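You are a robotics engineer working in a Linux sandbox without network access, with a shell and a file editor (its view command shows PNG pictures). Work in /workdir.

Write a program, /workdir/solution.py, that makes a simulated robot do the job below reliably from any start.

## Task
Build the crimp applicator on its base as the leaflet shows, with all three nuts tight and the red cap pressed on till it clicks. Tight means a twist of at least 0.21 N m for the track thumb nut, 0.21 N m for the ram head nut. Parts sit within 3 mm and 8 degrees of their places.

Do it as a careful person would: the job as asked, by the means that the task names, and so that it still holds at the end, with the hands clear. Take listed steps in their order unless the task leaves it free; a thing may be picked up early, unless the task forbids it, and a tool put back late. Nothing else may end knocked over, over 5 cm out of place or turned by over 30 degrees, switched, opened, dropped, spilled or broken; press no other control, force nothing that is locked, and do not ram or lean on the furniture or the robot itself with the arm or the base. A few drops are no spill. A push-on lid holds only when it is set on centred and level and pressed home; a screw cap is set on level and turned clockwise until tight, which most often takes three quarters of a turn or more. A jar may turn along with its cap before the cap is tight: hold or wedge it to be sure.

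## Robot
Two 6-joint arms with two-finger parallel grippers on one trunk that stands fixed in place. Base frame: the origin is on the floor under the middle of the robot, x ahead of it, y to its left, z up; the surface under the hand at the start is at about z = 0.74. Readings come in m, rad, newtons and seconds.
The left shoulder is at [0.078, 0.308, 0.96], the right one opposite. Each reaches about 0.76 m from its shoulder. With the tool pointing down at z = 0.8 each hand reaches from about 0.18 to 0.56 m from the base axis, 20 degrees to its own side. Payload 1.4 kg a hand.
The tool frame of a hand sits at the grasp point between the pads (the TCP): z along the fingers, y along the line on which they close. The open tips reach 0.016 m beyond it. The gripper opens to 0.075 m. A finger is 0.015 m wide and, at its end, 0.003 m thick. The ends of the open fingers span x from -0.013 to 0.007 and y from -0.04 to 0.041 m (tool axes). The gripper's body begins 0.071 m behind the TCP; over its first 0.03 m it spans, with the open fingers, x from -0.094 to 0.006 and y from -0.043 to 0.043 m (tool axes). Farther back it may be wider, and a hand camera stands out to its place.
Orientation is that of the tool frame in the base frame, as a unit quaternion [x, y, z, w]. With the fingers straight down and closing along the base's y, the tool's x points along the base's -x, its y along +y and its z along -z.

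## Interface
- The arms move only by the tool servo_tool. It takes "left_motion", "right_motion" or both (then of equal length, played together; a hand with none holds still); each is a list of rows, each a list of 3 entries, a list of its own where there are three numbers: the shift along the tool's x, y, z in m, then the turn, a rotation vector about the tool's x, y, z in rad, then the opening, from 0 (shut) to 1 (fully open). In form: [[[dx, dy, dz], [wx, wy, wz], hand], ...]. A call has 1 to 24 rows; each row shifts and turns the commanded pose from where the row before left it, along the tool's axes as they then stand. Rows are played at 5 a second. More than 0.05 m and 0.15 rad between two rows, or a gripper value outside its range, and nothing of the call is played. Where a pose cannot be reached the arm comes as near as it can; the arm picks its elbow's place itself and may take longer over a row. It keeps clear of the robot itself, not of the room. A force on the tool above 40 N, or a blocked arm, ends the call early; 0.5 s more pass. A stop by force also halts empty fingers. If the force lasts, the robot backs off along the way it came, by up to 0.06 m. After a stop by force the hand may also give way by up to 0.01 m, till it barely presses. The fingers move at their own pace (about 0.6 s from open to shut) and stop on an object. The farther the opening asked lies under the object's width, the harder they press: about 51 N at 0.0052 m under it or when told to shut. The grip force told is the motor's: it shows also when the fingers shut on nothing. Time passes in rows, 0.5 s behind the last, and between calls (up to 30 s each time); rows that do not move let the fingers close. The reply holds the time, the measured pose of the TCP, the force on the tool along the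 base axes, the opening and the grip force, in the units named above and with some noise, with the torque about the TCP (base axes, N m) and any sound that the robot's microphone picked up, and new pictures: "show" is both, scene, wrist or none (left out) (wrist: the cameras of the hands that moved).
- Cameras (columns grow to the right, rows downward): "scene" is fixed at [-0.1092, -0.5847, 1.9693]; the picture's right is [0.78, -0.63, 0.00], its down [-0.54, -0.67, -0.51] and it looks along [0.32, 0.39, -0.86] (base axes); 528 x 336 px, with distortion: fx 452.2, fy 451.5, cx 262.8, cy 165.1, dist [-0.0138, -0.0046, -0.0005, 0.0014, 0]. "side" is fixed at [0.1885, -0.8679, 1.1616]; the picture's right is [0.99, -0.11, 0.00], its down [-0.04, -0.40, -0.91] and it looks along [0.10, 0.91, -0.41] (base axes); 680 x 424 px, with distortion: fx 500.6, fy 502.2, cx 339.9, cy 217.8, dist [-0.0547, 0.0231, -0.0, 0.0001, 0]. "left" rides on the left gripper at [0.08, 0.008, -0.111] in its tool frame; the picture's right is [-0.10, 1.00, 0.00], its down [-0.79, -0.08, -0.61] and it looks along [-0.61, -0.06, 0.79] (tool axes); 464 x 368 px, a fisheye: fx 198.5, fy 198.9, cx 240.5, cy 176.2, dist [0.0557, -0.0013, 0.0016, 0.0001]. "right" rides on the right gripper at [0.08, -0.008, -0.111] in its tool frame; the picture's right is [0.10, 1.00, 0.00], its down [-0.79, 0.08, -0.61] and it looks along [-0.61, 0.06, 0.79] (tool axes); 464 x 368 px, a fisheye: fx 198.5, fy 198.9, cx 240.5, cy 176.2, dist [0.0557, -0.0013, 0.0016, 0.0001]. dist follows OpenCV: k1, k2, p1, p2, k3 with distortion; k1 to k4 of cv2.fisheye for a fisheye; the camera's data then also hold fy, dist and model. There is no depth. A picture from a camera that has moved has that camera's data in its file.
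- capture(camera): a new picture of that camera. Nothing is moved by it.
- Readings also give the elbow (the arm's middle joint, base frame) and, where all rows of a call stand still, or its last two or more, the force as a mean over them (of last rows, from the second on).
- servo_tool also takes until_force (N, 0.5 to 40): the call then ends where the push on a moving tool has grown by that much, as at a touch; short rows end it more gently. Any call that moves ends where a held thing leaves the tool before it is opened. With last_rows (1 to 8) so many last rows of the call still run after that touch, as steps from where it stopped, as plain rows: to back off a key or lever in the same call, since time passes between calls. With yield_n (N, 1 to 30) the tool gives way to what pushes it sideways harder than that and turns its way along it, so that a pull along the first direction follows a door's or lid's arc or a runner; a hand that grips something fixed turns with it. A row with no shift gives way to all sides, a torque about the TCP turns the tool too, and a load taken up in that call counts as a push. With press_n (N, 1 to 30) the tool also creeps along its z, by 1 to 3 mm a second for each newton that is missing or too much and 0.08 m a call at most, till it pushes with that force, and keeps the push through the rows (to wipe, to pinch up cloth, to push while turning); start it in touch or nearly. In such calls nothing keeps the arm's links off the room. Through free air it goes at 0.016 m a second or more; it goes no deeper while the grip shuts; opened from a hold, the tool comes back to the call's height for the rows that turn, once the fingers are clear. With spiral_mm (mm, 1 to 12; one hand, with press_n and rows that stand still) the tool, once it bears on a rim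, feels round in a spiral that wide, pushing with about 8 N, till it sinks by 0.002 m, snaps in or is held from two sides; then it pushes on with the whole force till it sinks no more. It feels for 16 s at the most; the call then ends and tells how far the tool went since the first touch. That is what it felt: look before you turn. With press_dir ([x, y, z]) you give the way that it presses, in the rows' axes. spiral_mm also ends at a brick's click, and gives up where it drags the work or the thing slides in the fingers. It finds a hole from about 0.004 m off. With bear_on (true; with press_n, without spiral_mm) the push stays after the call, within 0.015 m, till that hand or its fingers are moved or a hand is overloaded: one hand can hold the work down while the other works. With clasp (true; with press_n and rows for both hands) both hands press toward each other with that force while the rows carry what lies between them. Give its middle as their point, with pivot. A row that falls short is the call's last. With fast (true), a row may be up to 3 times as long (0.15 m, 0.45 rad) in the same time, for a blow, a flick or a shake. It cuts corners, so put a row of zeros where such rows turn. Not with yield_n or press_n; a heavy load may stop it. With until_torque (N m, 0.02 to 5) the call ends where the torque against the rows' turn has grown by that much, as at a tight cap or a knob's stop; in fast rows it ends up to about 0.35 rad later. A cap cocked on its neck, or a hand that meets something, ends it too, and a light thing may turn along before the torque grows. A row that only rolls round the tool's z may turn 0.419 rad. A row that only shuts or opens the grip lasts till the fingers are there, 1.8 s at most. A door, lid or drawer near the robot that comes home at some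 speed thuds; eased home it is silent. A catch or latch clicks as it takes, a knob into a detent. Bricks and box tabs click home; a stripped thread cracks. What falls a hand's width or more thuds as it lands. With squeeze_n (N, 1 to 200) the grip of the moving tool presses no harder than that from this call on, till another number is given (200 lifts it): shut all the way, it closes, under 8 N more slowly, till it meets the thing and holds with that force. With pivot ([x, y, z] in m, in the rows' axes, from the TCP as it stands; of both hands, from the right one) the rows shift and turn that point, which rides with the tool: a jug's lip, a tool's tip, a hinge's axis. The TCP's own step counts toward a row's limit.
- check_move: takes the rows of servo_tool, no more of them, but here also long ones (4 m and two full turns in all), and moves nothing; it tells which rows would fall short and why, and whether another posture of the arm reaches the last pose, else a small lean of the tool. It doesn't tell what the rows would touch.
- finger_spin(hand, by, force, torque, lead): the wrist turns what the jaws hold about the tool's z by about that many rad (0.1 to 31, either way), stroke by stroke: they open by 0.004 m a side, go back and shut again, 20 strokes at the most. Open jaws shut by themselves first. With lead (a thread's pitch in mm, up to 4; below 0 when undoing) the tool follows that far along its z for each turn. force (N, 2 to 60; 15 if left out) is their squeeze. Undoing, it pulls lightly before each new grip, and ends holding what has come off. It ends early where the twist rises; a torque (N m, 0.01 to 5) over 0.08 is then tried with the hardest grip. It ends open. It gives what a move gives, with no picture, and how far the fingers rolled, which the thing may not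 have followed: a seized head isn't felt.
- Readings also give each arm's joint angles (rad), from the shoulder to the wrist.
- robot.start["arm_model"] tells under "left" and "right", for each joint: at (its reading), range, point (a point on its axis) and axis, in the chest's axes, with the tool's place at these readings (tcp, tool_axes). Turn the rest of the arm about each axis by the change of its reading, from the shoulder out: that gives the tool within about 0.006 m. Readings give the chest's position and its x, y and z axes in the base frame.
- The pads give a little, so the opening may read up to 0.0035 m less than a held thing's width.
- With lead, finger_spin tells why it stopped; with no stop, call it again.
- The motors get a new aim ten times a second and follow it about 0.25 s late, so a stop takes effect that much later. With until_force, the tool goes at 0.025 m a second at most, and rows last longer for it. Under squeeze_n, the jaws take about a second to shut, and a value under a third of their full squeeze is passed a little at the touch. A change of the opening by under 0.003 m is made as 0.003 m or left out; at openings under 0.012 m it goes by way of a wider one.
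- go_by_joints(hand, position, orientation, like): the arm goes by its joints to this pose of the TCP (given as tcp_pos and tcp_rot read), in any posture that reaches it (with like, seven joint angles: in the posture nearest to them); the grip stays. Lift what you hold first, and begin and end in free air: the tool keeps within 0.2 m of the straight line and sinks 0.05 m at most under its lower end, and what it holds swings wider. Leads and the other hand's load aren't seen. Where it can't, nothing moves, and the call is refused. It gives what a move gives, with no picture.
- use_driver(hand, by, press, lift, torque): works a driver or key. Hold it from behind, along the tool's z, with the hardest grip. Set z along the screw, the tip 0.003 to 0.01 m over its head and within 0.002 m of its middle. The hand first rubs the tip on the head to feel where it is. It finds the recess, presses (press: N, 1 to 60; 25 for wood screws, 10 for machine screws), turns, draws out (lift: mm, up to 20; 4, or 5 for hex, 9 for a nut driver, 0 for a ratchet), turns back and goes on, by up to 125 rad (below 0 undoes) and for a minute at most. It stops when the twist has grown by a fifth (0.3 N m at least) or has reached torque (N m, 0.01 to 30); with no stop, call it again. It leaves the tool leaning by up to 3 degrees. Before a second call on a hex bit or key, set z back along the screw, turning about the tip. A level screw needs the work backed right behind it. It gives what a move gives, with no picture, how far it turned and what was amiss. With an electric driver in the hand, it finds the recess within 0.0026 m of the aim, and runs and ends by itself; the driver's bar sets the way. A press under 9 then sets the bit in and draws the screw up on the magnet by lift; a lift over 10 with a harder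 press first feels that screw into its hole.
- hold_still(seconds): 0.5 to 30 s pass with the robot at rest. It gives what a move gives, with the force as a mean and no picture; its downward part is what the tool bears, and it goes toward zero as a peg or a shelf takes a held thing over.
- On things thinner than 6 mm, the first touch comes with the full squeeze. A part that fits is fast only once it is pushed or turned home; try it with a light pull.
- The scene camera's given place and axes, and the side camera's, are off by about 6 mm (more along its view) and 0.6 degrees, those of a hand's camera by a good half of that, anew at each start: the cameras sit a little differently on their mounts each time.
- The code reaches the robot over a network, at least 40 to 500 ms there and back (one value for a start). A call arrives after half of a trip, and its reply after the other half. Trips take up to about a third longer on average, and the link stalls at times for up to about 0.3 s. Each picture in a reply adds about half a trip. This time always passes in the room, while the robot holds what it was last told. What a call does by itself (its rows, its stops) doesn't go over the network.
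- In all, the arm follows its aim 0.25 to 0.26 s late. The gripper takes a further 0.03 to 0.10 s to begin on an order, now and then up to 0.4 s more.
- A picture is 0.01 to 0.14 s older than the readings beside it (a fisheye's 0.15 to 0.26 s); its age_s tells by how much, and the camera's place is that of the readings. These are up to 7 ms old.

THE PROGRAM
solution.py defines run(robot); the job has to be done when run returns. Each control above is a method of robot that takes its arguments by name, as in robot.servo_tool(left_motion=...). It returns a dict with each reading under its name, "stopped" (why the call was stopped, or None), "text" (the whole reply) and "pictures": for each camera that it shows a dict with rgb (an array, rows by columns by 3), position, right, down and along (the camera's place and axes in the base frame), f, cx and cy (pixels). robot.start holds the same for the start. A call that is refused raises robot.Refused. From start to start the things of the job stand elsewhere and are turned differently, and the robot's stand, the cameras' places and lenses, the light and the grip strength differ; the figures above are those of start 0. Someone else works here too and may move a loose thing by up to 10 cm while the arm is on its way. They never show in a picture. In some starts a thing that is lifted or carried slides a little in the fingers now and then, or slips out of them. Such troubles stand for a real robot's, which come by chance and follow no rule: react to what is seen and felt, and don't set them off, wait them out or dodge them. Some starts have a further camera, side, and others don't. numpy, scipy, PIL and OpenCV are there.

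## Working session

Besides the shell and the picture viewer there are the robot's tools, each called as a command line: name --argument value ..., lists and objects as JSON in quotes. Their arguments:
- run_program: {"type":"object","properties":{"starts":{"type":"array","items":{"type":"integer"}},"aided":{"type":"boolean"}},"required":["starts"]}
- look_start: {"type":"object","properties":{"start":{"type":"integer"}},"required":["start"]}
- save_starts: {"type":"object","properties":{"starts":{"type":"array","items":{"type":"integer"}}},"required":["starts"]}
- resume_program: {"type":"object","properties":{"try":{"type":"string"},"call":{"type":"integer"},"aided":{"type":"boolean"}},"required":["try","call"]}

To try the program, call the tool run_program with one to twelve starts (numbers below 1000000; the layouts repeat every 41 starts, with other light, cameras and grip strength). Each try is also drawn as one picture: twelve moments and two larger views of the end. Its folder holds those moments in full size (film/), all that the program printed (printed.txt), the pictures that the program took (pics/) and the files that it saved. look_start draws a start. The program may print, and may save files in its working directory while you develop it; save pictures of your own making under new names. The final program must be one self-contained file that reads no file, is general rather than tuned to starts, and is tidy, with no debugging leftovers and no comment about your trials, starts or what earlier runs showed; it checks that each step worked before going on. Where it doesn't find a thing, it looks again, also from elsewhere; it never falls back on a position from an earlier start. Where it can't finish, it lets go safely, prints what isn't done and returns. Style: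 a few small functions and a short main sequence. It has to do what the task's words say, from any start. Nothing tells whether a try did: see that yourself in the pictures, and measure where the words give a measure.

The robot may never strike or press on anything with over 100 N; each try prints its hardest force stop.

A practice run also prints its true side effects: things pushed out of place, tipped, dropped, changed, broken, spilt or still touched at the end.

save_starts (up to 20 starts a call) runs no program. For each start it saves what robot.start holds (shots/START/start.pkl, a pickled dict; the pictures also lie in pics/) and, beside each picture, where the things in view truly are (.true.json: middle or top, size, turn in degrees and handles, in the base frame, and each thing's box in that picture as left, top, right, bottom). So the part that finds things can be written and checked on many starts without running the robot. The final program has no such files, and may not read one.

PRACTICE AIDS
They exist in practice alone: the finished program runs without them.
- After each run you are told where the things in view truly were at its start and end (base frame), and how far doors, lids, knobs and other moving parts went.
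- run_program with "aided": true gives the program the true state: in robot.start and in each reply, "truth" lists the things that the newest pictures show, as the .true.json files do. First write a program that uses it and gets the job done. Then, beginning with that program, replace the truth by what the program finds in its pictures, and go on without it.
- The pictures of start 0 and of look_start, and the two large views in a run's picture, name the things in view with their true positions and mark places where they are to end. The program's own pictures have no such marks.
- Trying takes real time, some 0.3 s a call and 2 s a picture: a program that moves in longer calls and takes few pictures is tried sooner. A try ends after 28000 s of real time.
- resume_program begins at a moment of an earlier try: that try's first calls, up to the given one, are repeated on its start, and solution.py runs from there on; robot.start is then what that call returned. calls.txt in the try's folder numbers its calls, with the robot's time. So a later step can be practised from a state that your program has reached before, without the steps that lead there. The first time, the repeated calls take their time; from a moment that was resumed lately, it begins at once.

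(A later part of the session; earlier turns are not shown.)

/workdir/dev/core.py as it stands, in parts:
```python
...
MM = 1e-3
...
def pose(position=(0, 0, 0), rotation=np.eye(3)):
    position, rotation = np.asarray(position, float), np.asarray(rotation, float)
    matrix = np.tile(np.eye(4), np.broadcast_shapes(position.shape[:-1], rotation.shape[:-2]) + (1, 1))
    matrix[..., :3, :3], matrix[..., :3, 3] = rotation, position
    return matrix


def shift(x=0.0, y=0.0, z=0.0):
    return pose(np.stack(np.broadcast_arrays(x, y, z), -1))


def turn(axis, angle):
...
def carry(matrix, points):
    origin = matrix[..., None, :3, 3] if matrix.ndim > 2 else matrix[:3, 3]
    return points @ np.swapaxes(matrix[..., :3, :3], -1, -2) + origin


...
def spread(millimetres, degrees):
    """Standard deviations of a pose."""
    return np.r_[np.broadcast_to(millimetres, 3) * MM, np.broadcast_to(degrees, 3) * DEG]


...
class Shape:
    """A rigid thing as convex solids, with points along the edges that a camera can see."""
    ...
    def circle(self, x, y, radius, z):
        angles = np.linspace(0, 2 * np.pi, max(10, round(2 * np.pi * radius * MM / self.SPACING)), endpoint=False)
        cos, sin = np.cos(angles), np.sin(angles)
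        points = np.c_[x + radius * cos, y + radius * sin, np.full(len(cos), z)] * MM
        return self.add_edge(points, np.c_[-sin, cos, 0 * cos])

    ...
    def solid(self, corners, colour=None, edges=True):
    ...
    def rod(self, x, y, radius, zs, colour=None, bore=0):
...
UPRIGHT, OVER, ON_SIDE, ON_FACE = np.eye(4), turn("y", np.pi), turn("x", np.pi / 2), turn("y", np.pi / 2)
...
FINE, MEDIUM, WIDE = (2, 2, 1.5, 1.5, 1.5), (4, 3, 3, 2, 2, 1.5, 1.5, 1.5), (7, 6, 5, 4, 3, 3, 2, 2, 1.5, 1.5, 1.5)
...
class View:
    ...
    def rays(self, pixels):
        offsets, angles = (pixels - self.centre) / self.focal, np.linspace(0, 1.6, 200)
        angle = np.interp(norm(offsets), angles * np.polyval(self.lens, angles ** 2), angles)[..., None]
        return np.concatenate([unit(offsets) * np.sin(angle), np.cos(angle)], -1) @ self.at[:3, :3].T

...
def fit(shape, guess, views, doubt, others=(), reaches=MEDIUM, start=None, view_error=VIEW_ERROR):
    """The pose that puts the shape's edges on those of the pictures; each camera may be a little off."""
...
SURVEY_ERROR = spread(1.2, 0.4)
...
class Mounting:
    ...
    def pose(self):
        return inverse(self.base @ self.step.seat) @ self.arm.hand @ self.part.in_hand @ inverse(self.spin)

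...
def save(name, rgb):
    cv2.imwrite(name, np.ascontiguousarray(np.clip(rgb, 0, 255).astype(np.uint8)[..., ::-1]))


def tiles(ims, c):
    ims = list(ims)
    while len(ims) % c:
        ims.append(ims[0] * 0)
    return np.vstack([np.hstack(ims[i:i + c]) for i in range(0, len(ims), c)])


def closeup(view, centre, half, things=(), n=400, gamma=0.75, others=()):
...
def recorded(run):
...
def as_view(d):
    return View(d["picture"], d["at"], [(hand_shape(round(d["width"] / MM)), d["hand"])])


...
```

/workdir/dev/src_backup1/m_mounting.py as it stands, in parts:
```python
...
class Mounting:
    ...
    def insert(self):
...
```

View /workdir/runs/040_start17/sheet6.png

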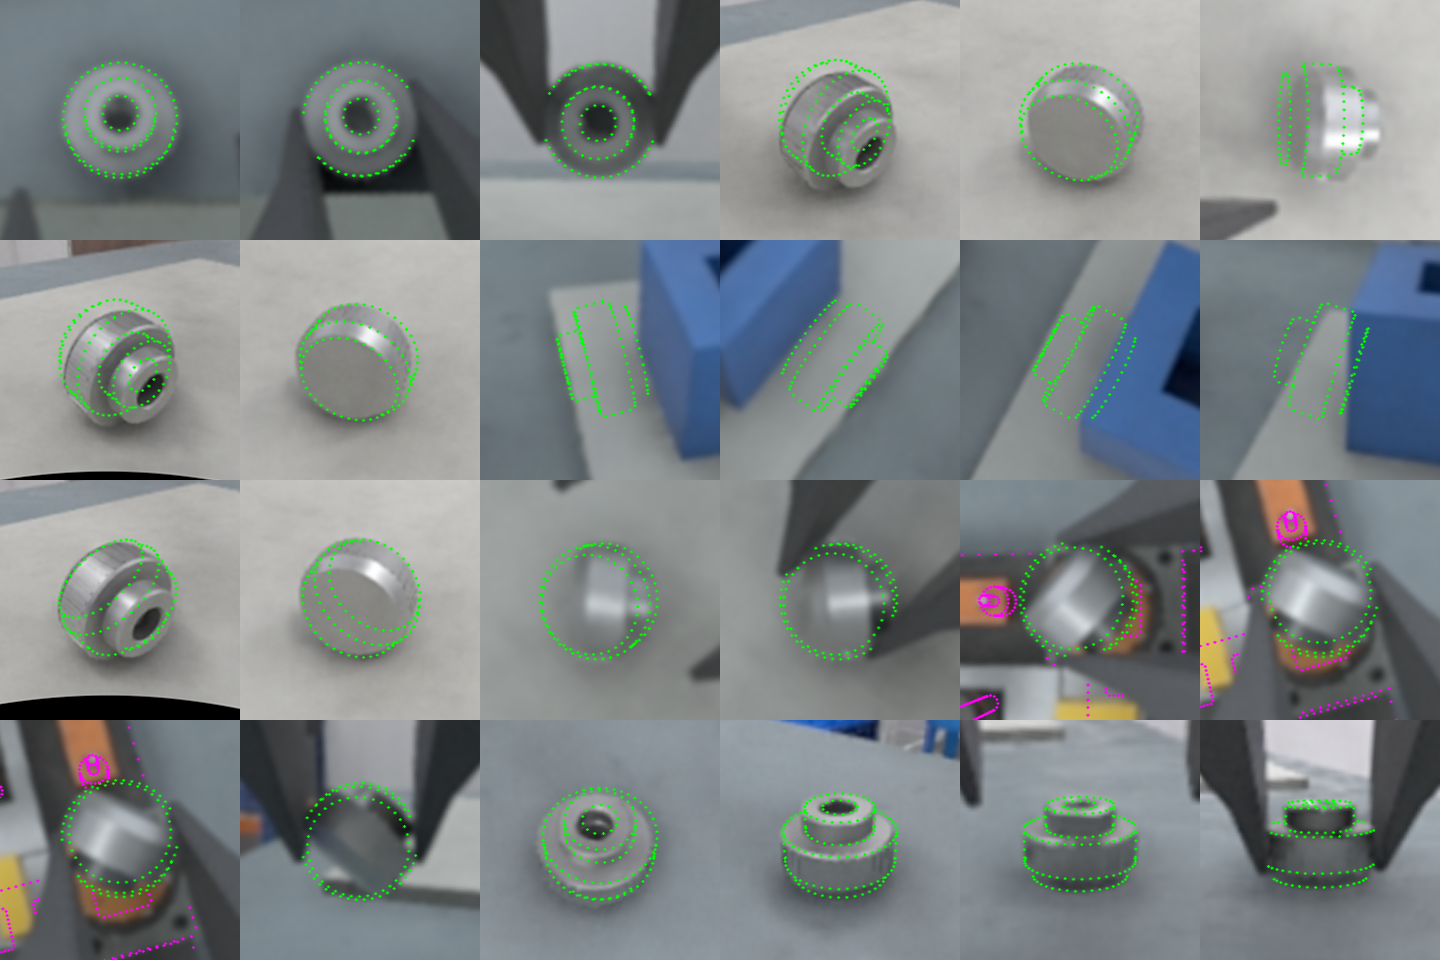

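```bash
cd /workdir && cat src/d_vision.py && cat > dev/t30.py <<'EOF'
import sys; sys.path.insert(0,'/workdir/dev')
from core import *
R=recorded('040_start17')
for i,d in enumerate(R):
    if d['call']>740 and not d['load'] or (d['load'] and d['load'][0]=='head nut'): print(i,d['call'],d['side'],(d['at'][:3,3]).round(3),d['load'] and d['load'][0], round(d['width']*1000))
EOF
OMP_NUM_THREADS=1 python dev/t30.py | awk 'NR<=200' | tail -150 | cut -c1-70 | paste - - ; grep CHECKPOINT runs/040_start17/log.txt | tail -2
```

```text
# ---------------------------------------------------------------- pictures and edge fitting

VIEW_ERROR = spread(0.3, 0.1)
PIXEL_ERROR = 0.6
FINE, MEDIUM, WIDE = (2, 2, 1.5, 1.5, 1.5), (4, 3, 3, 2, 2, 1.5, 1.5, 1.5), (7, 6, 5, 4, 3, 3, 2, 2, 1.5, 1.5, 1.5)


def sample(image, pixels):
    flat = pixels.astype(np.float32).reshape(len(pixels), -1, 2)
    return cv2.remap(image, flat, None, cv2.INTER_LINEAR).reshape(pixels.shape[:-1] + image.shape[2:])


def camera_pose(picture):
    u, _, v = np.linalg.svd(np.array([picture["right"], picture["down"], picture["along"]], float).T)
    return pose(picture["position"], u @ v)


class View:
    """A fisheye picture, the camera's pose, and the things that ride in front of it."""

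    def __init__(self, picture, at, riders=()):
        self.image = cv2.GaussianBlur(picture["rgb"].astype(np.float32), (0, 0), 0.6)
        self.focal, self.centre = np.array([picture["f"], picture["fy"]]), np.array([picture["cx"], picture["cy"]])
        self.lens = np.r_[np.ravel(picture["dist"])[::-1], 1]
        self.at, self.riders = at, list(riders)

    @property
    def eye(self):
        return self.at[:3, 3]

    def moved(self, at, riders=()):
        view = copy.copy(self)
        view.at, view.riders = at, list(riders)
        return view

    def project(self, points):
        local = (points - self.eye) @ self.at[:3, :3]
        radius = np.hypot(local[..., 0], local[..., 1]) + 1e-12
        angle = np.arctan2(radius, local[..., 2])
        return local[..., :2] * (angle * np.polyval(self.lens, angle ** 2) / radius)[..., None] * self.focal + self.centre

    def rays(self, pixels):
        offsets, angles = (pixels - self.centre) / self.focal, np.linspace(0, 1.6, 200)
        angle = np.interp(norm(offsets), angles * np.polyval(self.lens, angles ** 2), angles)[..., None]
        return np.concatenate([unit(offsets) * np.sin(angle), np.cos(angle)], -1) @ self.at[:3, :3].T

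    def depths(self, things):
        """For each pixel, how far it is to the nearest of the things or riders; 0 outside the picture."""
        pixels = np.dstack(np.meshgrid(*[np.arange(0.5, size, 2) for size in self.image.shape[1::-1]]))
        rays, depths = self.rays(pixels), self.within(pixels) * np.float32(1)
        for shape, at in [*things, *self.riders]:
            for planes, corners in zip(shape.planes @ inverse(at), shape.corners):
                ways = unit(carry(at, corners) - self.eye)
                middle = unit(ways.mean(0))
                some = rays @ middle > (ways @ middle).min() - 0.02
                entries = ray_entries(self.eye, self.eye + rays[some], planes[None], -1.5 * MM)[0]
                depths[some] = np.minimum(depths[some], entries)
        return cv2.erode(cv2.resize(depths, None, fx=2, fy=2, interpolation=cv2.INTER_NEAREST), np.ones((3, 3)))

    def within(self, pixels, rim=4):
        size = np.array(self.image.shape[1::-1]) - 1
        return (norm(pixels - self.centre) < 1.1 * self.focal[0] - rim) & ((pixels > rim) & (pixels < size - rim)).all(-1)

    def visible(self, shape, at, others=()):
        """The shape's edge points and tangents that this view shows, in the shape's frame."""
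        points, tangents = shape.outline(carry(inverse(at), self.eye))
        placed = carry(at, points)
        shown = self.within(self.project(placed))
        shown &= np.abs(np.sum(tangents @ at[:3, :3].T * unit(placed - self.eye), 1)) < 0.95
        shown[shown] = ~hidden(self.eye, placed[shown], placed_planes([(shape, at)]))
        others = [thing for thing in others if self.may_hide(thing, shape, at)]
        riders = [thing for thing in self.riders if thing[0] is not shape]
        for things, slack in ((others, 0.25 * MM), (riders, -0.4 * MM)):
            shown[shown] = ~hidden(self.eye, placed[shown], placed_planes(things), slack)
        return points[shown], tangents[shown]

    def may_hide(self, thing, shape, at):
        rays = [carry(place, each.bounds.mean(0)) - self.eye for each, place in (thing, (shape, at))]
        radii = [norm(np.ptp(each.bounds, axis=0)) / 2 for each in (thing[0], shape)]
        return angle_between(*rays) < np.arcsin(np.minimum(radii / norm(np.array(rays)), 1)).sum()

    def edge_frames(self, points, tangents):
        pixels = self.project(points)
        along = unit(self.project(points + 1e-4 * tangents) - pixels)
        return pixels, along, np.c_[-along[:, 1], along[:, 0]]

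    def match(self, points, tangents, reach):
        """For each edge point: its pixel, normal, the way to the picture's edge along it, and a weight."""
        pixels, along, normals = self.edge_frames(points, tangents)
        offsets = np.arange(-np.ceil(2 * reach) - 2, np.ceil(2 * reach) + 2.1) / 2
        grid = (pixels[:, None, None] + offsets[:, None, None] * normals[:, None, None]
                + np.array([-1.0, 0, 1])[:, None] * along[:, None, None])
        profile = sample(self.image, grid).mean(2)
        slope, offsets = norm(profile[:, 2:] - profile[:, :-2]) / np.sqrt(3), offsets[1:-1]
        inner = slope[:, 1:-1]
        merit = ((inner >= slope[:, 2:]) & (inner > slope[:, :-2])) * np.minimum(inner, 12 + 0.2 * inner)
        merit = merit * np.exp(-0.5 * (offsets[1:-1] / (0.7 * reach)) ** 2)
        rows, best = np.arange(len(points)), merit.argmax(1) + 1
        before, peak, after = slope[rows, best - 1], slope[rows, best], slope[rows, best + 1]
        found = merit.max(1) > 0
        ways = found * (offsets[best] + 0.25 * (before - after) / np.minimum(before - 2 * peak + after, -1e-6))
        return pixels, normals, ways, found * peak ** 2 / (peak ** 2 + 36) / (1 + (ways / (0.25 * reach)) ** 2)

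    def agreement(self, points, tangents):
        """For each edge point: from -1 to 1, how well the picture's shades run along the edge, however faint."""
        pixels, along, normals = self.edge_frames(points, tangents)
        steps = np.array([-1.0, 0, 1])[:, None]
        patch = sample(self.image, pixels[:, None, None] + steps[:, None] * normals[:, None, None] + steps * along[:, None, None])
        across, lengthwise = (norm(np.diff(side[:, ::2], axis=1).mean((1, 2))) for side in (patch, patch.swapaxes(1, 2)))
        slope = np.hypot(across, lengthwise) + 1e-6
        return (across ** 2 - lengthwise ** 2) / (slope * (slope + 3.5))

    def pull(self, points, tangents, origin, reach):
        """The normal equations for nudging edge points onto the picture's edges, and their weights."""
        pixels, normals, ways, weights = self.match(points, tangents, reach)
        moved = self.project(points + 1e-5 * np.eye(3)[:, None]) - pixels
        rates = np.sum(moved * normals, -1).T / 1e-5
        rates = np.c_[rates, np.cross(points - origin, rates)]
        weighted = rates.T * weights / PIXEL_ERROR ** 2
        return weighted @ rates, weighted @ ways, weights

    @cached_property
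    def gradient(self):
        grey = cv2.GaussianBlur(self.image, (0, 0), 1.0).mean(2)
        return np.dstack([cv2.Sobel(grey, -1, 1, 0), cv2.Sobel(grey, -1, 0, 1)]) / 8

    def slid(self, shape, at, radius, others=(), twists=(-2, 0, 2)):
        """The pose, slid and turned across the picture to where its edges agree best."""
        points, tangents = self.visible(shape, at, others)
        if len(points) < 10:
            return at
        points, tangents = points[::1 + len(points) // 250], tangents[::1 + len(points) // 250]
        centre = carry(at, points.mean(0))
        steps = np.stack(np.meshgrid(*[np.arange(-radius, radius + 1.0)] * 2), -1).reshape(-1, 2)
        rates = (self.project(centre + 1e-4 * np.eye(3)) - self.project(centre)).T / 1e-4
        choices = []
        for twist in twists:
            turned = nudged(pose(centre), np.r_[0, 0, 0, unit(centre - self.eye) * twist * DEG]) @ pose(-centre) @ at
            pixels, along, normals = self.edge_frames(carry(turned, points), tangents @ turned[:3, :3].T)
            slopes = sample(self.gradient, pixels[:, None] + steps)
            across, lengthwise = (np.abs(slopes @ way[:, :, None].astype(np.float32))[..., 0] for way in (normals, along))
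            scores = ((across - lengthwise) / (np.hypot(across, lengthwise) + 3)).mean(0)
            choices.append((scores.max(), pose(np.linalg.pinv(rates) @ steps[scores.argmax()]) @ turned))
        return max(choices, key=lambda choice: choice[0])[1]


@dataclass
class Fit:
    at: np.ndarray
    information: np.ndarray
    support: float   # how sharply the pictures show the edges in their places, from 0 to 1
    likeness: float  # how well the edges run as those of the pictures do, up to 1
    count: int

    @property
    def merit(self):
        return self.support + self.likeness


def fit(shape, guess, views, doubt, others=(), reaches=MEDIUM, start=None, view_error=VIEW_ERROR):
    """The pose that puts the shape's edges on those of the pictures; each camera may be a little off."""
    prior = np.diag(doubt ** -2.0) if doubt.ndim == 1 else doubt
    at = guess if start is None else start
    seen_at, edges = [at] * len(views), [None] * len(views)
    for number, reach in enumerate(reaches):
        total, pull, parts, weights = np.zeros((6, 6)), prior @ gap(guess, at), {}, [np.zeros(0)]
        for i, view in enumerate(views):
            if number % 3 == 0:
                edges[i] = view.visible(shape, seen_at[i], others)
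            points, tangents = edges[i]
            if len(points) > 3:
                stiffness, force, weight = view.pull(carry(seen_at[i], points), tangents @ seen_at[i][:3, :3].T,
                                                     seen_at[i][:3, 3], reach)
                steps = swayed(at, view.at, view_error)
                error = steps @ steps.T
                give, apart = inverse(np.eye(6) + stiffness @ error), gap(seen_at[i], at)
                total += give @ stiffness
                pull += give @ (force + stiffness @ apart)
                parts[i] = error @ give, stiffness, force + stiffness @ apart
                weights.append(weight)
        step = np.linalg.solve(total + prior, pull)
        at = nudged(at, step)
        seen_at = [nudged(at, parts[i][0] @ (parts[i][2] - parts[i][1] @ step)) if i in parts else at
                   for i in range(len(views))]
    weights = np.concatenate(weights)
    likeness = sum(views[i].agreement(carry(seen_at[i], edges[i][0]), edges[i][1] @ seen_at[i][:3, :3].T).sum() for i in parts)
    return Fit(at, total, *np.array([weights.sum(), likeness]) / max(len(weights), 1), len(weights))


def best_fit(shape, guess, views, steps, others, tries=6, view_error=VIEW_ERROR):
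    """The best of several fits that start round about the guess, which may be off by the given steps."""
    prior, starts = inverse(steps @ steps.T), np.random.default_rng(0).normal(size=(tries, 6)) @ steps.T
    starts[0] = 0
    fits = [fit(shape, guess, views, prior, others, MEDIUM, nudged(guess, start), view_error) for start in starts]
    return max(fits, key=lambda found: found.support - 0.004 * gap(found.at, guess) @ prior @ gap(found.at, guess))
211 715 right [ 0.24 -0.5   0.89] head nut 26	212 720 right [0.38 0.08 0.8 ] head nut 26
218 741 left [0.26 0.08 1.02] None 75	219 743 left [0.26 0.13 1.  ] None 75
220 745 left [0.2  0.22 1.  ] None 75	221 747 left [0.41 0.18 0.99] None 75
222 749 left [ 0.41 -0.    0.99] None 75	223 752 left [0.4  0.39 1.  ] None 75
224 754 left [0.54 0.37 1.01] None 75	225 756 left [0.53 0.2  0.99] None 75
226 759 right [ 0.3  -0.36  1.  ] None 75	227 761 right [ 0.37 -0.26  0.99] None 75
228 763 right [ 0.45 -0.44  1.01] None 75	229 765 right [ 0.56 -0.43  1.01] None 75
230 767 right [ 0.37 -0.52  1.  ] None 75	231 769 right [ 0.21 -0.2   1.  ] None 75
232 771 right [ 0.47 -0.22  1.01] None 75	233 773 right [ 0.42 -0.49  1.01] None 75
234 775 right [ 0.34 -0.11  1.  ] None 75	235 777 right [ 0.26 -0.53  1.  ] None 75
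236 779 right [ 0.55 -0.24  1.01] None 75	237 782 left [0.26 0.36 1.01] None 75
238 784 left [0.3  0.06 1.  ] None 75	239 786 left [0.46 0.21 1.  ] None 75
240 788 left [0.51 0.43 1.  ] None 75	241 791 right [ 0.39 -0.21  0.87] None 75
242 793 right [ 0.57 -0.19  0.92] None 75	243 796 left [0.26 0.08 1.02] None 75
244 798 left [0.26 0.13 1.01] None 75	245 800 left [0.2  0.22 1.  ] None 75
246 802 left [0.41 0.18 1.  ] None 75	247 804 left [ 0.41 -0.    0.99] None 75
248 807 left [0.39 0.39 1.  ] None 75	249 809 left [0.54 0.37 1.01] None 75
250 811 left [0.53 0.2  0.99] None 75	251 814 right [ 0.3  -0.36  1.  ] None 75
252 816 right [ 0.37 -0.26  0.99] None 75	253 818 right [ 0.45 -0.44  1.01] None 75
254 820 right [ 0.56 -0.43  1.01] None 75	255 822 right [ 0.37 -0.52  1.  ] None 75
256 824 right [ 0.21 -0.21  1.  ] None 75	257 826 right [ 0.47 -0.22  1.01] None 75
258 828 right [ 0.42 -0.49  1.01] None 75	259 830 right [ 0.34 -0.11  1.  ] None 75
260 832 right [ 0.26 -0.53  1.  ] None 75	261 834 right [ 0.55 -0.24  1.01] None 75
262 837 left [0.26 0.36 1.  ] None 75	263 839 left [0.3  0.06 1.  ] None 75
264 841 left [0.46 0.21 1.  ] None 75	265 843 left [0.51 0.43 1.  ] None 75
266 846 right [ 0.46 -0.26  0.9 ] None 75	267 848 right [ 0.38 -0.27  0.83] None 75
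268 851 left [0.26 0.08 1.02] None 75	269 853 left [0.26 0.13 1.  ] None 75
270 855 left [0.2  0.22 1.  ] None 75	271 857 left [0.41 0.18 0.99] None 75
272 859 left [ 0.41 -0.    0.99] None 75	273 862 left [0.4  0.39 1.  ] None 75
274 864 left [0.54 0.37 1.01] None 75	275 866 left [0.53 0.2  0.99] None 75
276 869 right [ 0.3  -0.36  1.  ] None 75	277 871 right [ 0.37 -0.26  0.99] None 75
278 873 right [ 0.45 -0.44  1.01] None 75	279 875 right [ 0.56 -0.43  1.01] None 75
280 877 right [ 0.37 -0.52  1.  ] None 75	281 879 right [ 0.21 -0.21  1.  ] None 75
282 881 right [ 0.47 -0.23  1.01] None 75	283 883 right [ 0.42 -0.49  1.01] None 75
284 885 right [ 0.34 -0.11  1.  ] None 75	285 887 right [ 0.26 -0.53  1.  ] None 75
286 889 right [ 0.55 -0.24  1.01] None 75	287 892 left [0.26 0.36 1.01] None 75
288 894 left [0.3  0.06 1.  ] None 75	289 896 left [0.46 0.21 1.  ] None 75
290 898 left [0.51 0.43 1.  ] None 75	291 901 left [0.34 0.17 0.8 ] None 75
292 903 left [0.35 0.31 0.82] None 75	293 908 right [0.31 0.22 0.92] None 45
294 912 right [0.32 0.24 0.89] head nut 26	295 915 right [ 0.51 -0.16  1.03] head nut 26
296 926 right [ 0.5  -0.16  1.04] head nut 26	297 937 right [ 0.5  -0.15  1.03] head nut 26
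298 949 right [ 0.38 -0.13  0.81] head nut 26	299 956 left [ 0.29 -0.06  0.86] None 75
300 959 left [0.41 0.06 0.8 ] None 75	301 962 left [0.36 0.16 0.8 ] None 45
302 966 left [0.36 0.14 0.78] head nut 26	303 970 left [0.37 0.23 0.93] head nut 26
304 976 left [0.32 0.16 0.81] None 75	305 979 left [0.35 0.31 0.82] None 75
306 983 right [0.35 0.07 0.81] None 44	307 989 right [0.36 0.09 0.79] head nut 27
308 993 right [ 0.5  -0.15  1.03] head nut 27	309 995 right [ 0.5  -0.15  1.02] head nut 27
310 997 right [ 0.5  -0.15  1.02] head nut 27	311 1000 right [ 0.5  -0.15  1.02] head nut 27
312 1002 right [ 0.5  -0.15  1.02] head nut 27	313 1008 right [ 0.5  -0.15  1.04] head nut 27
314 1010 right [ 0.5  -0.15  1.02] head nut 27	315 1012 right [ 0.5  -0.15  1.02] head nut 27
316 1014 right [ 0.5  -0.15  1.02] head nut 27	317 1016 right [ 0.5  -0.15  1.02] head nut 27
318 1023 right [ 0.5  -0.15  1.04] head nut 27	319 1025 right [ 0.5  -0.15  1.02] head nut 27
320 1032 right [ 0.5  -0.15  1.02] head nut 27	321 1034 right [ 0.5  -0.15  1.02] head nut 27
322 1037 right [ 0.5  -0.15  1.04] head nut 27	323 1040 right [ 0.5  -0.15  1.02] head nut 27
324 1042 right [ 0.5  -0.15  1.02] head nut 27	325 1044 right [ 0.5  -0.15  1.02] head nut 27
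326 1046 right [ 0.5  -0.15  1.02] head nut 27	327 1048 right [ 0.5  -0.15  1.02] head nut 27
328 1050 right [ 0.5  -0.15  1.02] head nut 27	329 1052 right [ 0.5  -0.15  1.02] head nut 27
330 1055 right [ 0.5  -0.15  1.04] head nut 27	331 1057 right [ 0.5  -0.15  1.02] head nut 27
332 1059 right [ 0.5  -0.15  1.02] head nut 27	333 1061 right [ 0.5  -0.15  1.02] head nut 27
334 1063 right [ 0.5  -0.15  1.02] head nut 27	335 1066 right [ 0.5  -0.15  1.02] head nut 27
336 1068 right [ 0.5  -0.16  1.02] head nut 27	337 1070 right [ 0.5  -0.15  1.02] head nut 27
338 1073 right [ 0.5  -0.15  1.03] head nut 27	339 1078 right [ 0.5  -0.15  1.02] head nut 27
340 1080 right [ 0.5  -0.15  1.02] head nut 27	341 1087 right [ 0.38 -0.13  0.81] head nut 27
342 1094 left [ 0.29 -0.06  0.86] None 75	343 1097 left [0.41 0.06 0.8 ] None 75
 977 CHECKPOINT 17 673
1020 CHECKPOINT 18 701
```

```bash
cd /workdir && cat > dev/t30.py <<'EOF'
import sys; sys.path.insert(0,'/workdir/dev')
from core import *
R=recorded('040_start17')
V={i:as_view(R[i]) for i in (291,292,293,299,300,301,302,303,304,305,306,307,308,342,343)}
def mk(b0,w0,w1,top,rc,rb=8.5):
    s=Shape().rod(0,0,rb,(b0,w0),"silver").rod(0,0,14,(w0,w1),"silver").circle(0,0,4.2,b0)
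    cap=[(r*np.cos(a),r*np.sin(a),z) for a in np.arange(12)*np.pi/6 for r,z in ((14,w1),(rc,top))]
    return s.solid(cap,"silver",False).circle(0,0,rc,top)
def tri(vs):
    # crude centre: ray through picture points
    pass
groups={(291,292):(0.385,0.22,0.762),(299,300):(0.38,-0.04,0.75),(304,305):(0.38,0.23,0.762)}
ims=[]
for i,c in ((291,(0.385,0.222,0.762)),(292,(0.385,0.222,0.762)),(293,(0.385,0.222,0.762)),(300,(0.36,-0.03,0.75)),(301,(0.36,-0.03,0.75)),(306,(0.38,0.23,0.762))):
    ims.append(V[i].image)
save('/workdir/v/a.png',tiles([cv2.resize(i,None,fx=1,fy=1) for i in ims],3))
EOF
OMP_NUM_THREADS=1 python dev/t30.py; sed -n 1,140p src/a_geometry.py | grep -n "def \|class " ; sed -n '/^class Shape/,/^def placed_planes/p' src/a_geometry.py
```

```text
22:class Trouble(Exception):
26:class Surprise(Trouble):
32:def pose(position=(0, 0, 0), rotation=np.eye(3)):
39:def shift(x=0.0, y=0.0, z=0.0):
43:def turn(axis, angle):
52:def products(*sets):
60:def inverse(matrix):
64:def carry(matrix, points):
69:def nudged(matrix, step):
75:def gap(to, start):
81:def raised(matrix, height):
85:def norm(vectors):
89:def unit(vectors):
93:def angle_between(a, b):
97:def heading(matrix):
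101:def spread(millimetres, degrees):
106:def swayed(at, frame, spreads):
115:class Shape:
120:    def __init__(self):
125:    def add_edge(self, points, tangents):
130:    def line(self, *corners):
139:    def circle(self, x, y, radius, z):
class Shape:
    """A rigid thing as convex solids, with points along the edges that a camera can see."""
    SPACING = 2.0 * MM
    FACES = 14

    def __init__(self):
        self.planes = np.zeros((0, self.FACES, 4))
        self.corners, self.rods, self.colours, self.creases = [], [], [], []
        self.points, self.tangents = np.zeros((0, 3)), np.zeros((0, 3))

    def add_edge(self, points, tangents):
        self.points = np.vstack([self.points, points])
        self.tangents = np.vstack([self.tangents, unit(tangents)])
        return self

    def line(self, *corners):
        corners = np.array(corners, float) * MM
        for a, b in zip(corners, corners[1:]):
            steps = norm(b - a) / self.SPACING
            count = max(1, round(min(steps, 2 * np.sqrt(steps) + 3)))
            along = (np.arange(count)[:, None] + 0.75) / (count + 0.5)
            self.add_edge(a + along * (b - a), np.tile(b - a, (count, 1)))
        return self

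    def circle(self, x, y, radius, z):
        angles = np.linspace(0, 2 * np.pi, max(10, round(2 * np.pi * radius * MM / self.SPACING)), endpoint=False)
        cos, sin = np.cos(angles), np.sin(angles)
        points = np.c_[x + radius * cos, y + radius * sin, np.full(len(cos), z)] * MM
        return self.add_edge(points, np.c_[-sin, cos, 0 * cos])

    def slot(self, x, y, size_x, size_y, z):
        signs = ((-1, -1), (1, -1), (1, 1), (-1, 1), (-1, -1))
        return self.line(*[(x + a * size_x / 2, y + b * size_y / 2, z) for a, b in signs])

    def solid(self, corners, colour=None, edges=True):
        corners = np.array(corners, float)
        hull = ConvexHull(corners)
        planes = hull.equations[np.unique(hull.equations.round(3) + 0.0, axis=0, return_index=True)[1]]
        padded = np.tile([0, 0, 0, -1.0], (self.FACES, 1))
        padded[:len(planes)] = planes * [1, 1, 1, MM]
        self.planes = np.concatenate([self.planes, padded[None]])
        self.corners.append(corners * MM)
        self.colours.append(colour)
        for face, others in enumerate(hull.neighbors):
            for other in others[others > face]:
                if hull.equations[face, :3] @ hull.equations[other, :3] < 0.98:
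                    ends = corners[np.intersect1d(hull.simplices[face], hull.simplices[other])]
                    self.creases.append(ends * MM)
                    if edges:
                        self.line(*ends)
        return self

    def box(self, xs, ys, zs, colour=None, edges=True):
        return self.solid(list(itertools.product(xs, ys, zs)), colour, edges)

    def rod(self, x, y, radius, zs, colour=None, bore=0):
        angles = np.arange(12) * np.pi / 6
        self.solid([(x + radius * np.cos(a), y + radius * np.sin(a), z) for a in angles for z in zs], colour, False)
        self.rods.append(np.array([x, y, radius, *zs]) * MM)
        for z in zs:
            self.circle(x, y, radius, z)
            if bore:
                self.circle(x, y, bore, z)
        return self

    @cached_property
    def vertices(self):
        return np.vstack(self.corners)

    @cached_property
    def bounds(self):
        return np.array([self.vertices.min(0), self.vertices.max(0)])

    @cached_property
    def probes(self):
        """Points all along the solids' edges, for telling whether two things touch."""
        points = np.vstack([np.linspace(a, b, 2 + int(norm(b - a) / (5 * MM))) for a, b in self.creases])
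        return points[np.unique(np.round(points / (2 * MM)), axis=0, return_index=True)[1]]

    def distances(self, points):
        """How far the points are outside the shape; negative inside."""
        return (self.planes[..., :3] @ points.T + self.planes[..., 3:]).max(1).min(0)

    @cached_property
    def filling(self):
        points = np.random.default_rng(0).uniform(*self.bounds, (1500, 3))
        return points[self.distances(points) < 0][:80]

    def outline(self, eye):
        """Edge points and tangents, with the flanks of the round solids as seen from the eye."""
        points, tangents = [self.points], [self.tangents]
        for x, y, radius, low, high in self.rods:
            offset = eye[:2] - (x, y)
            if norm(offset) > 1.5 * radius:
                count = max(2, round((high - low) / self.SPACING))
                heights = low + (np.arange(count) + 0.5) * (high - low) / count
                for side in (-1, 1):
                    angle = np.arctan2(offset[1], offset[0]) + side * np.arccos(radius / norm(offset))
                    flank = (x + radius * np.cos(angle), y + radius * np.sin(angle))
                    points.append(np.c_[np.tile(flank, (count, 1)), heights])
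                    tangents.append(np.tile(UP, (count, 1)))
        return np.vstack(points), np.vstack(tangents)


def placed_planes(things):
```

View /workdir/v/a.png

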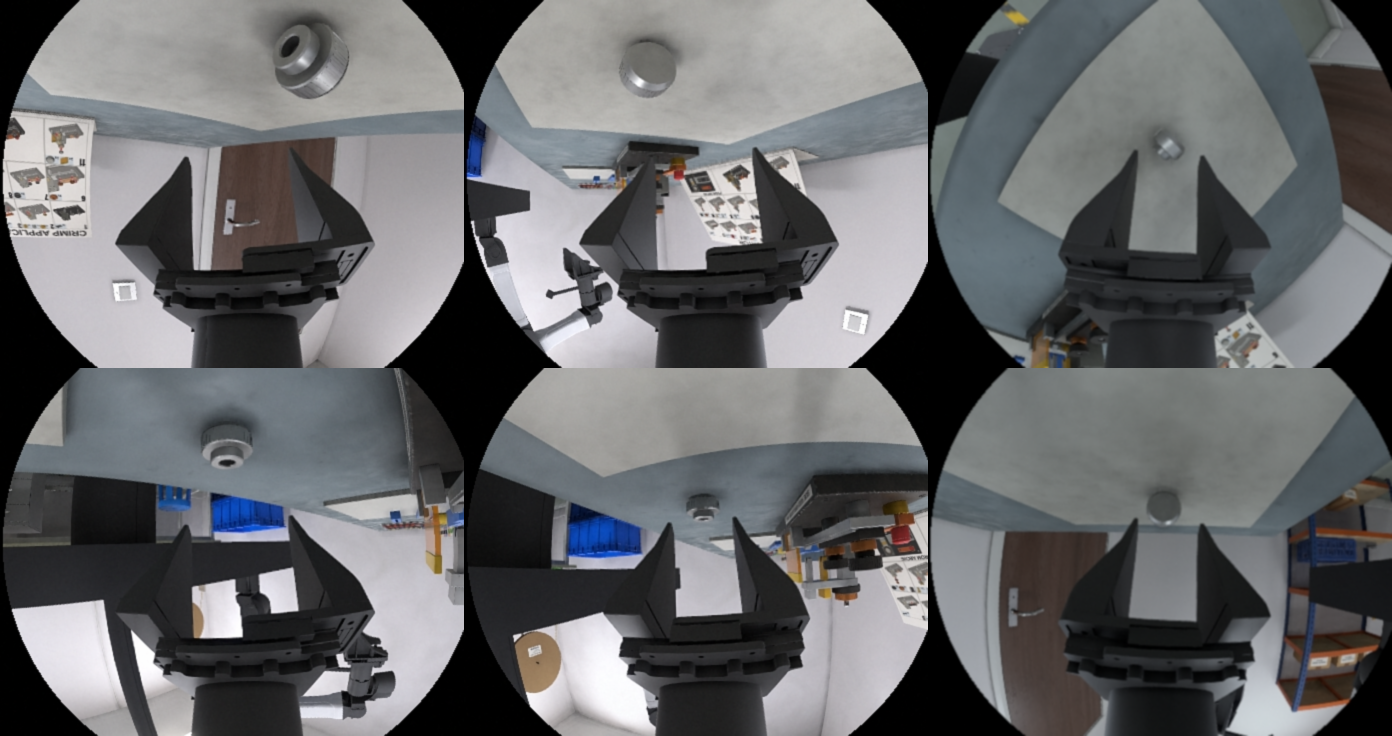

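```bash
cd /workdir && cat > dev/t30.py <<'EOF'
import sys; sys.path.insert(0,'/workdir/dev')
from core import *
R=recorded('040_start17')
V={i:as_view(R[i]) for i in (291,292,293,299,300,301,302,303,304,305,306,307,308,342,343)}
def mk(b0,w0,w1,top,rc,rb=8.5,rw=14):
    s=Shape().rod(0,0,rb,(b0,w0),"silver").rod(0,0,rw,(w0,w1),"silver").circle(0,0,4.2,b0)
    cap=[(r*np.cos(a),r*np.sin(a),z) for a in np.arange(12)*np.pi/6 for r,z in ((rw,w1),(rc,top))]
    return s.solid(cap,"silver",False).circle(0,0,rc,top)
def meet(i,pi,j,pj):
    a,b=V[i].rays(np.array([pi],float))[0],V[j].rays(np.array([pj],float))[0]
    t=np.linalg.lstsq(np.c_[a,-b],V[j].eye-V[i].eye,rcond=None)[0]
    return (V[i].eye+t[0]*a+V[j].eye+t[1]*b)/2
c1=meet(291,(315,60),292,(648-464,68)); c2=meet(300,(227,440-368),301,(703-464,505-368))
print(c1,c2)
S=mk(0.4,6.2,15.5,19.5,12)
rng=np.random.default_rng(0)
def search(vs,c,rests,n=60):
    out=[]
    for k in range(n):
        at=pose(c+rng.normal(size=3)*2*MM)@turn('z',rng.uniform(0,6.3))@rests@shift(z=-0.011)
        out.append(fit(S,at,[V[i] for i in vs],spread(5,(5,5,20)),[],WIDE,view_error=SURVEY_ERROR))
    return max(out,key=lambda f:f.merit)
F=[((291,292),search((291,292),c1,ON_FACE,150)),((299,300,301),search((299,300,301),c2,OVER,20)),((304,305),search((304,305),c1+[0,0.01,0],ON_FACE,150))]
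for vs,f in F: print(vs,f.support,f.likeness,carry(f.at,np.array([0,0,0.01])),f.at[2,2])
pickle.dump([(vs,f.at) for vs,f in F],open('/workdir/v/nutfits.pkl','wb'))
ims=[closeup(V[i],carry(f.at,np.array([0,0,0.01])),0.022,[(S,fit(S,f.at,[V[i]],spread(2,2),[],MEDIUM).at)],360) for vs,f in F for i in vs]
save('/workdir/v/a.png',tiles(ims,4))
EOF
OMP_NUM_THREADS=1 python dev/t30.py
```

```text
[0.38 0.23 0.76] [ 0.33 -0.    0.74]
(291, 292) 0.3720224862142144 0.6984402403539541 [0.38 0.22 0.76] 0.07235441029853497
(299, 300, 301) 0.37383085480434963 0.6561049708613643 [ 0.33 -0.    0.75] -0.9996181909254829
(304, 305) 0.18169493073356296 0.2475666736993264 [0.38 0.23 0.76] 0.08869252107241225
```

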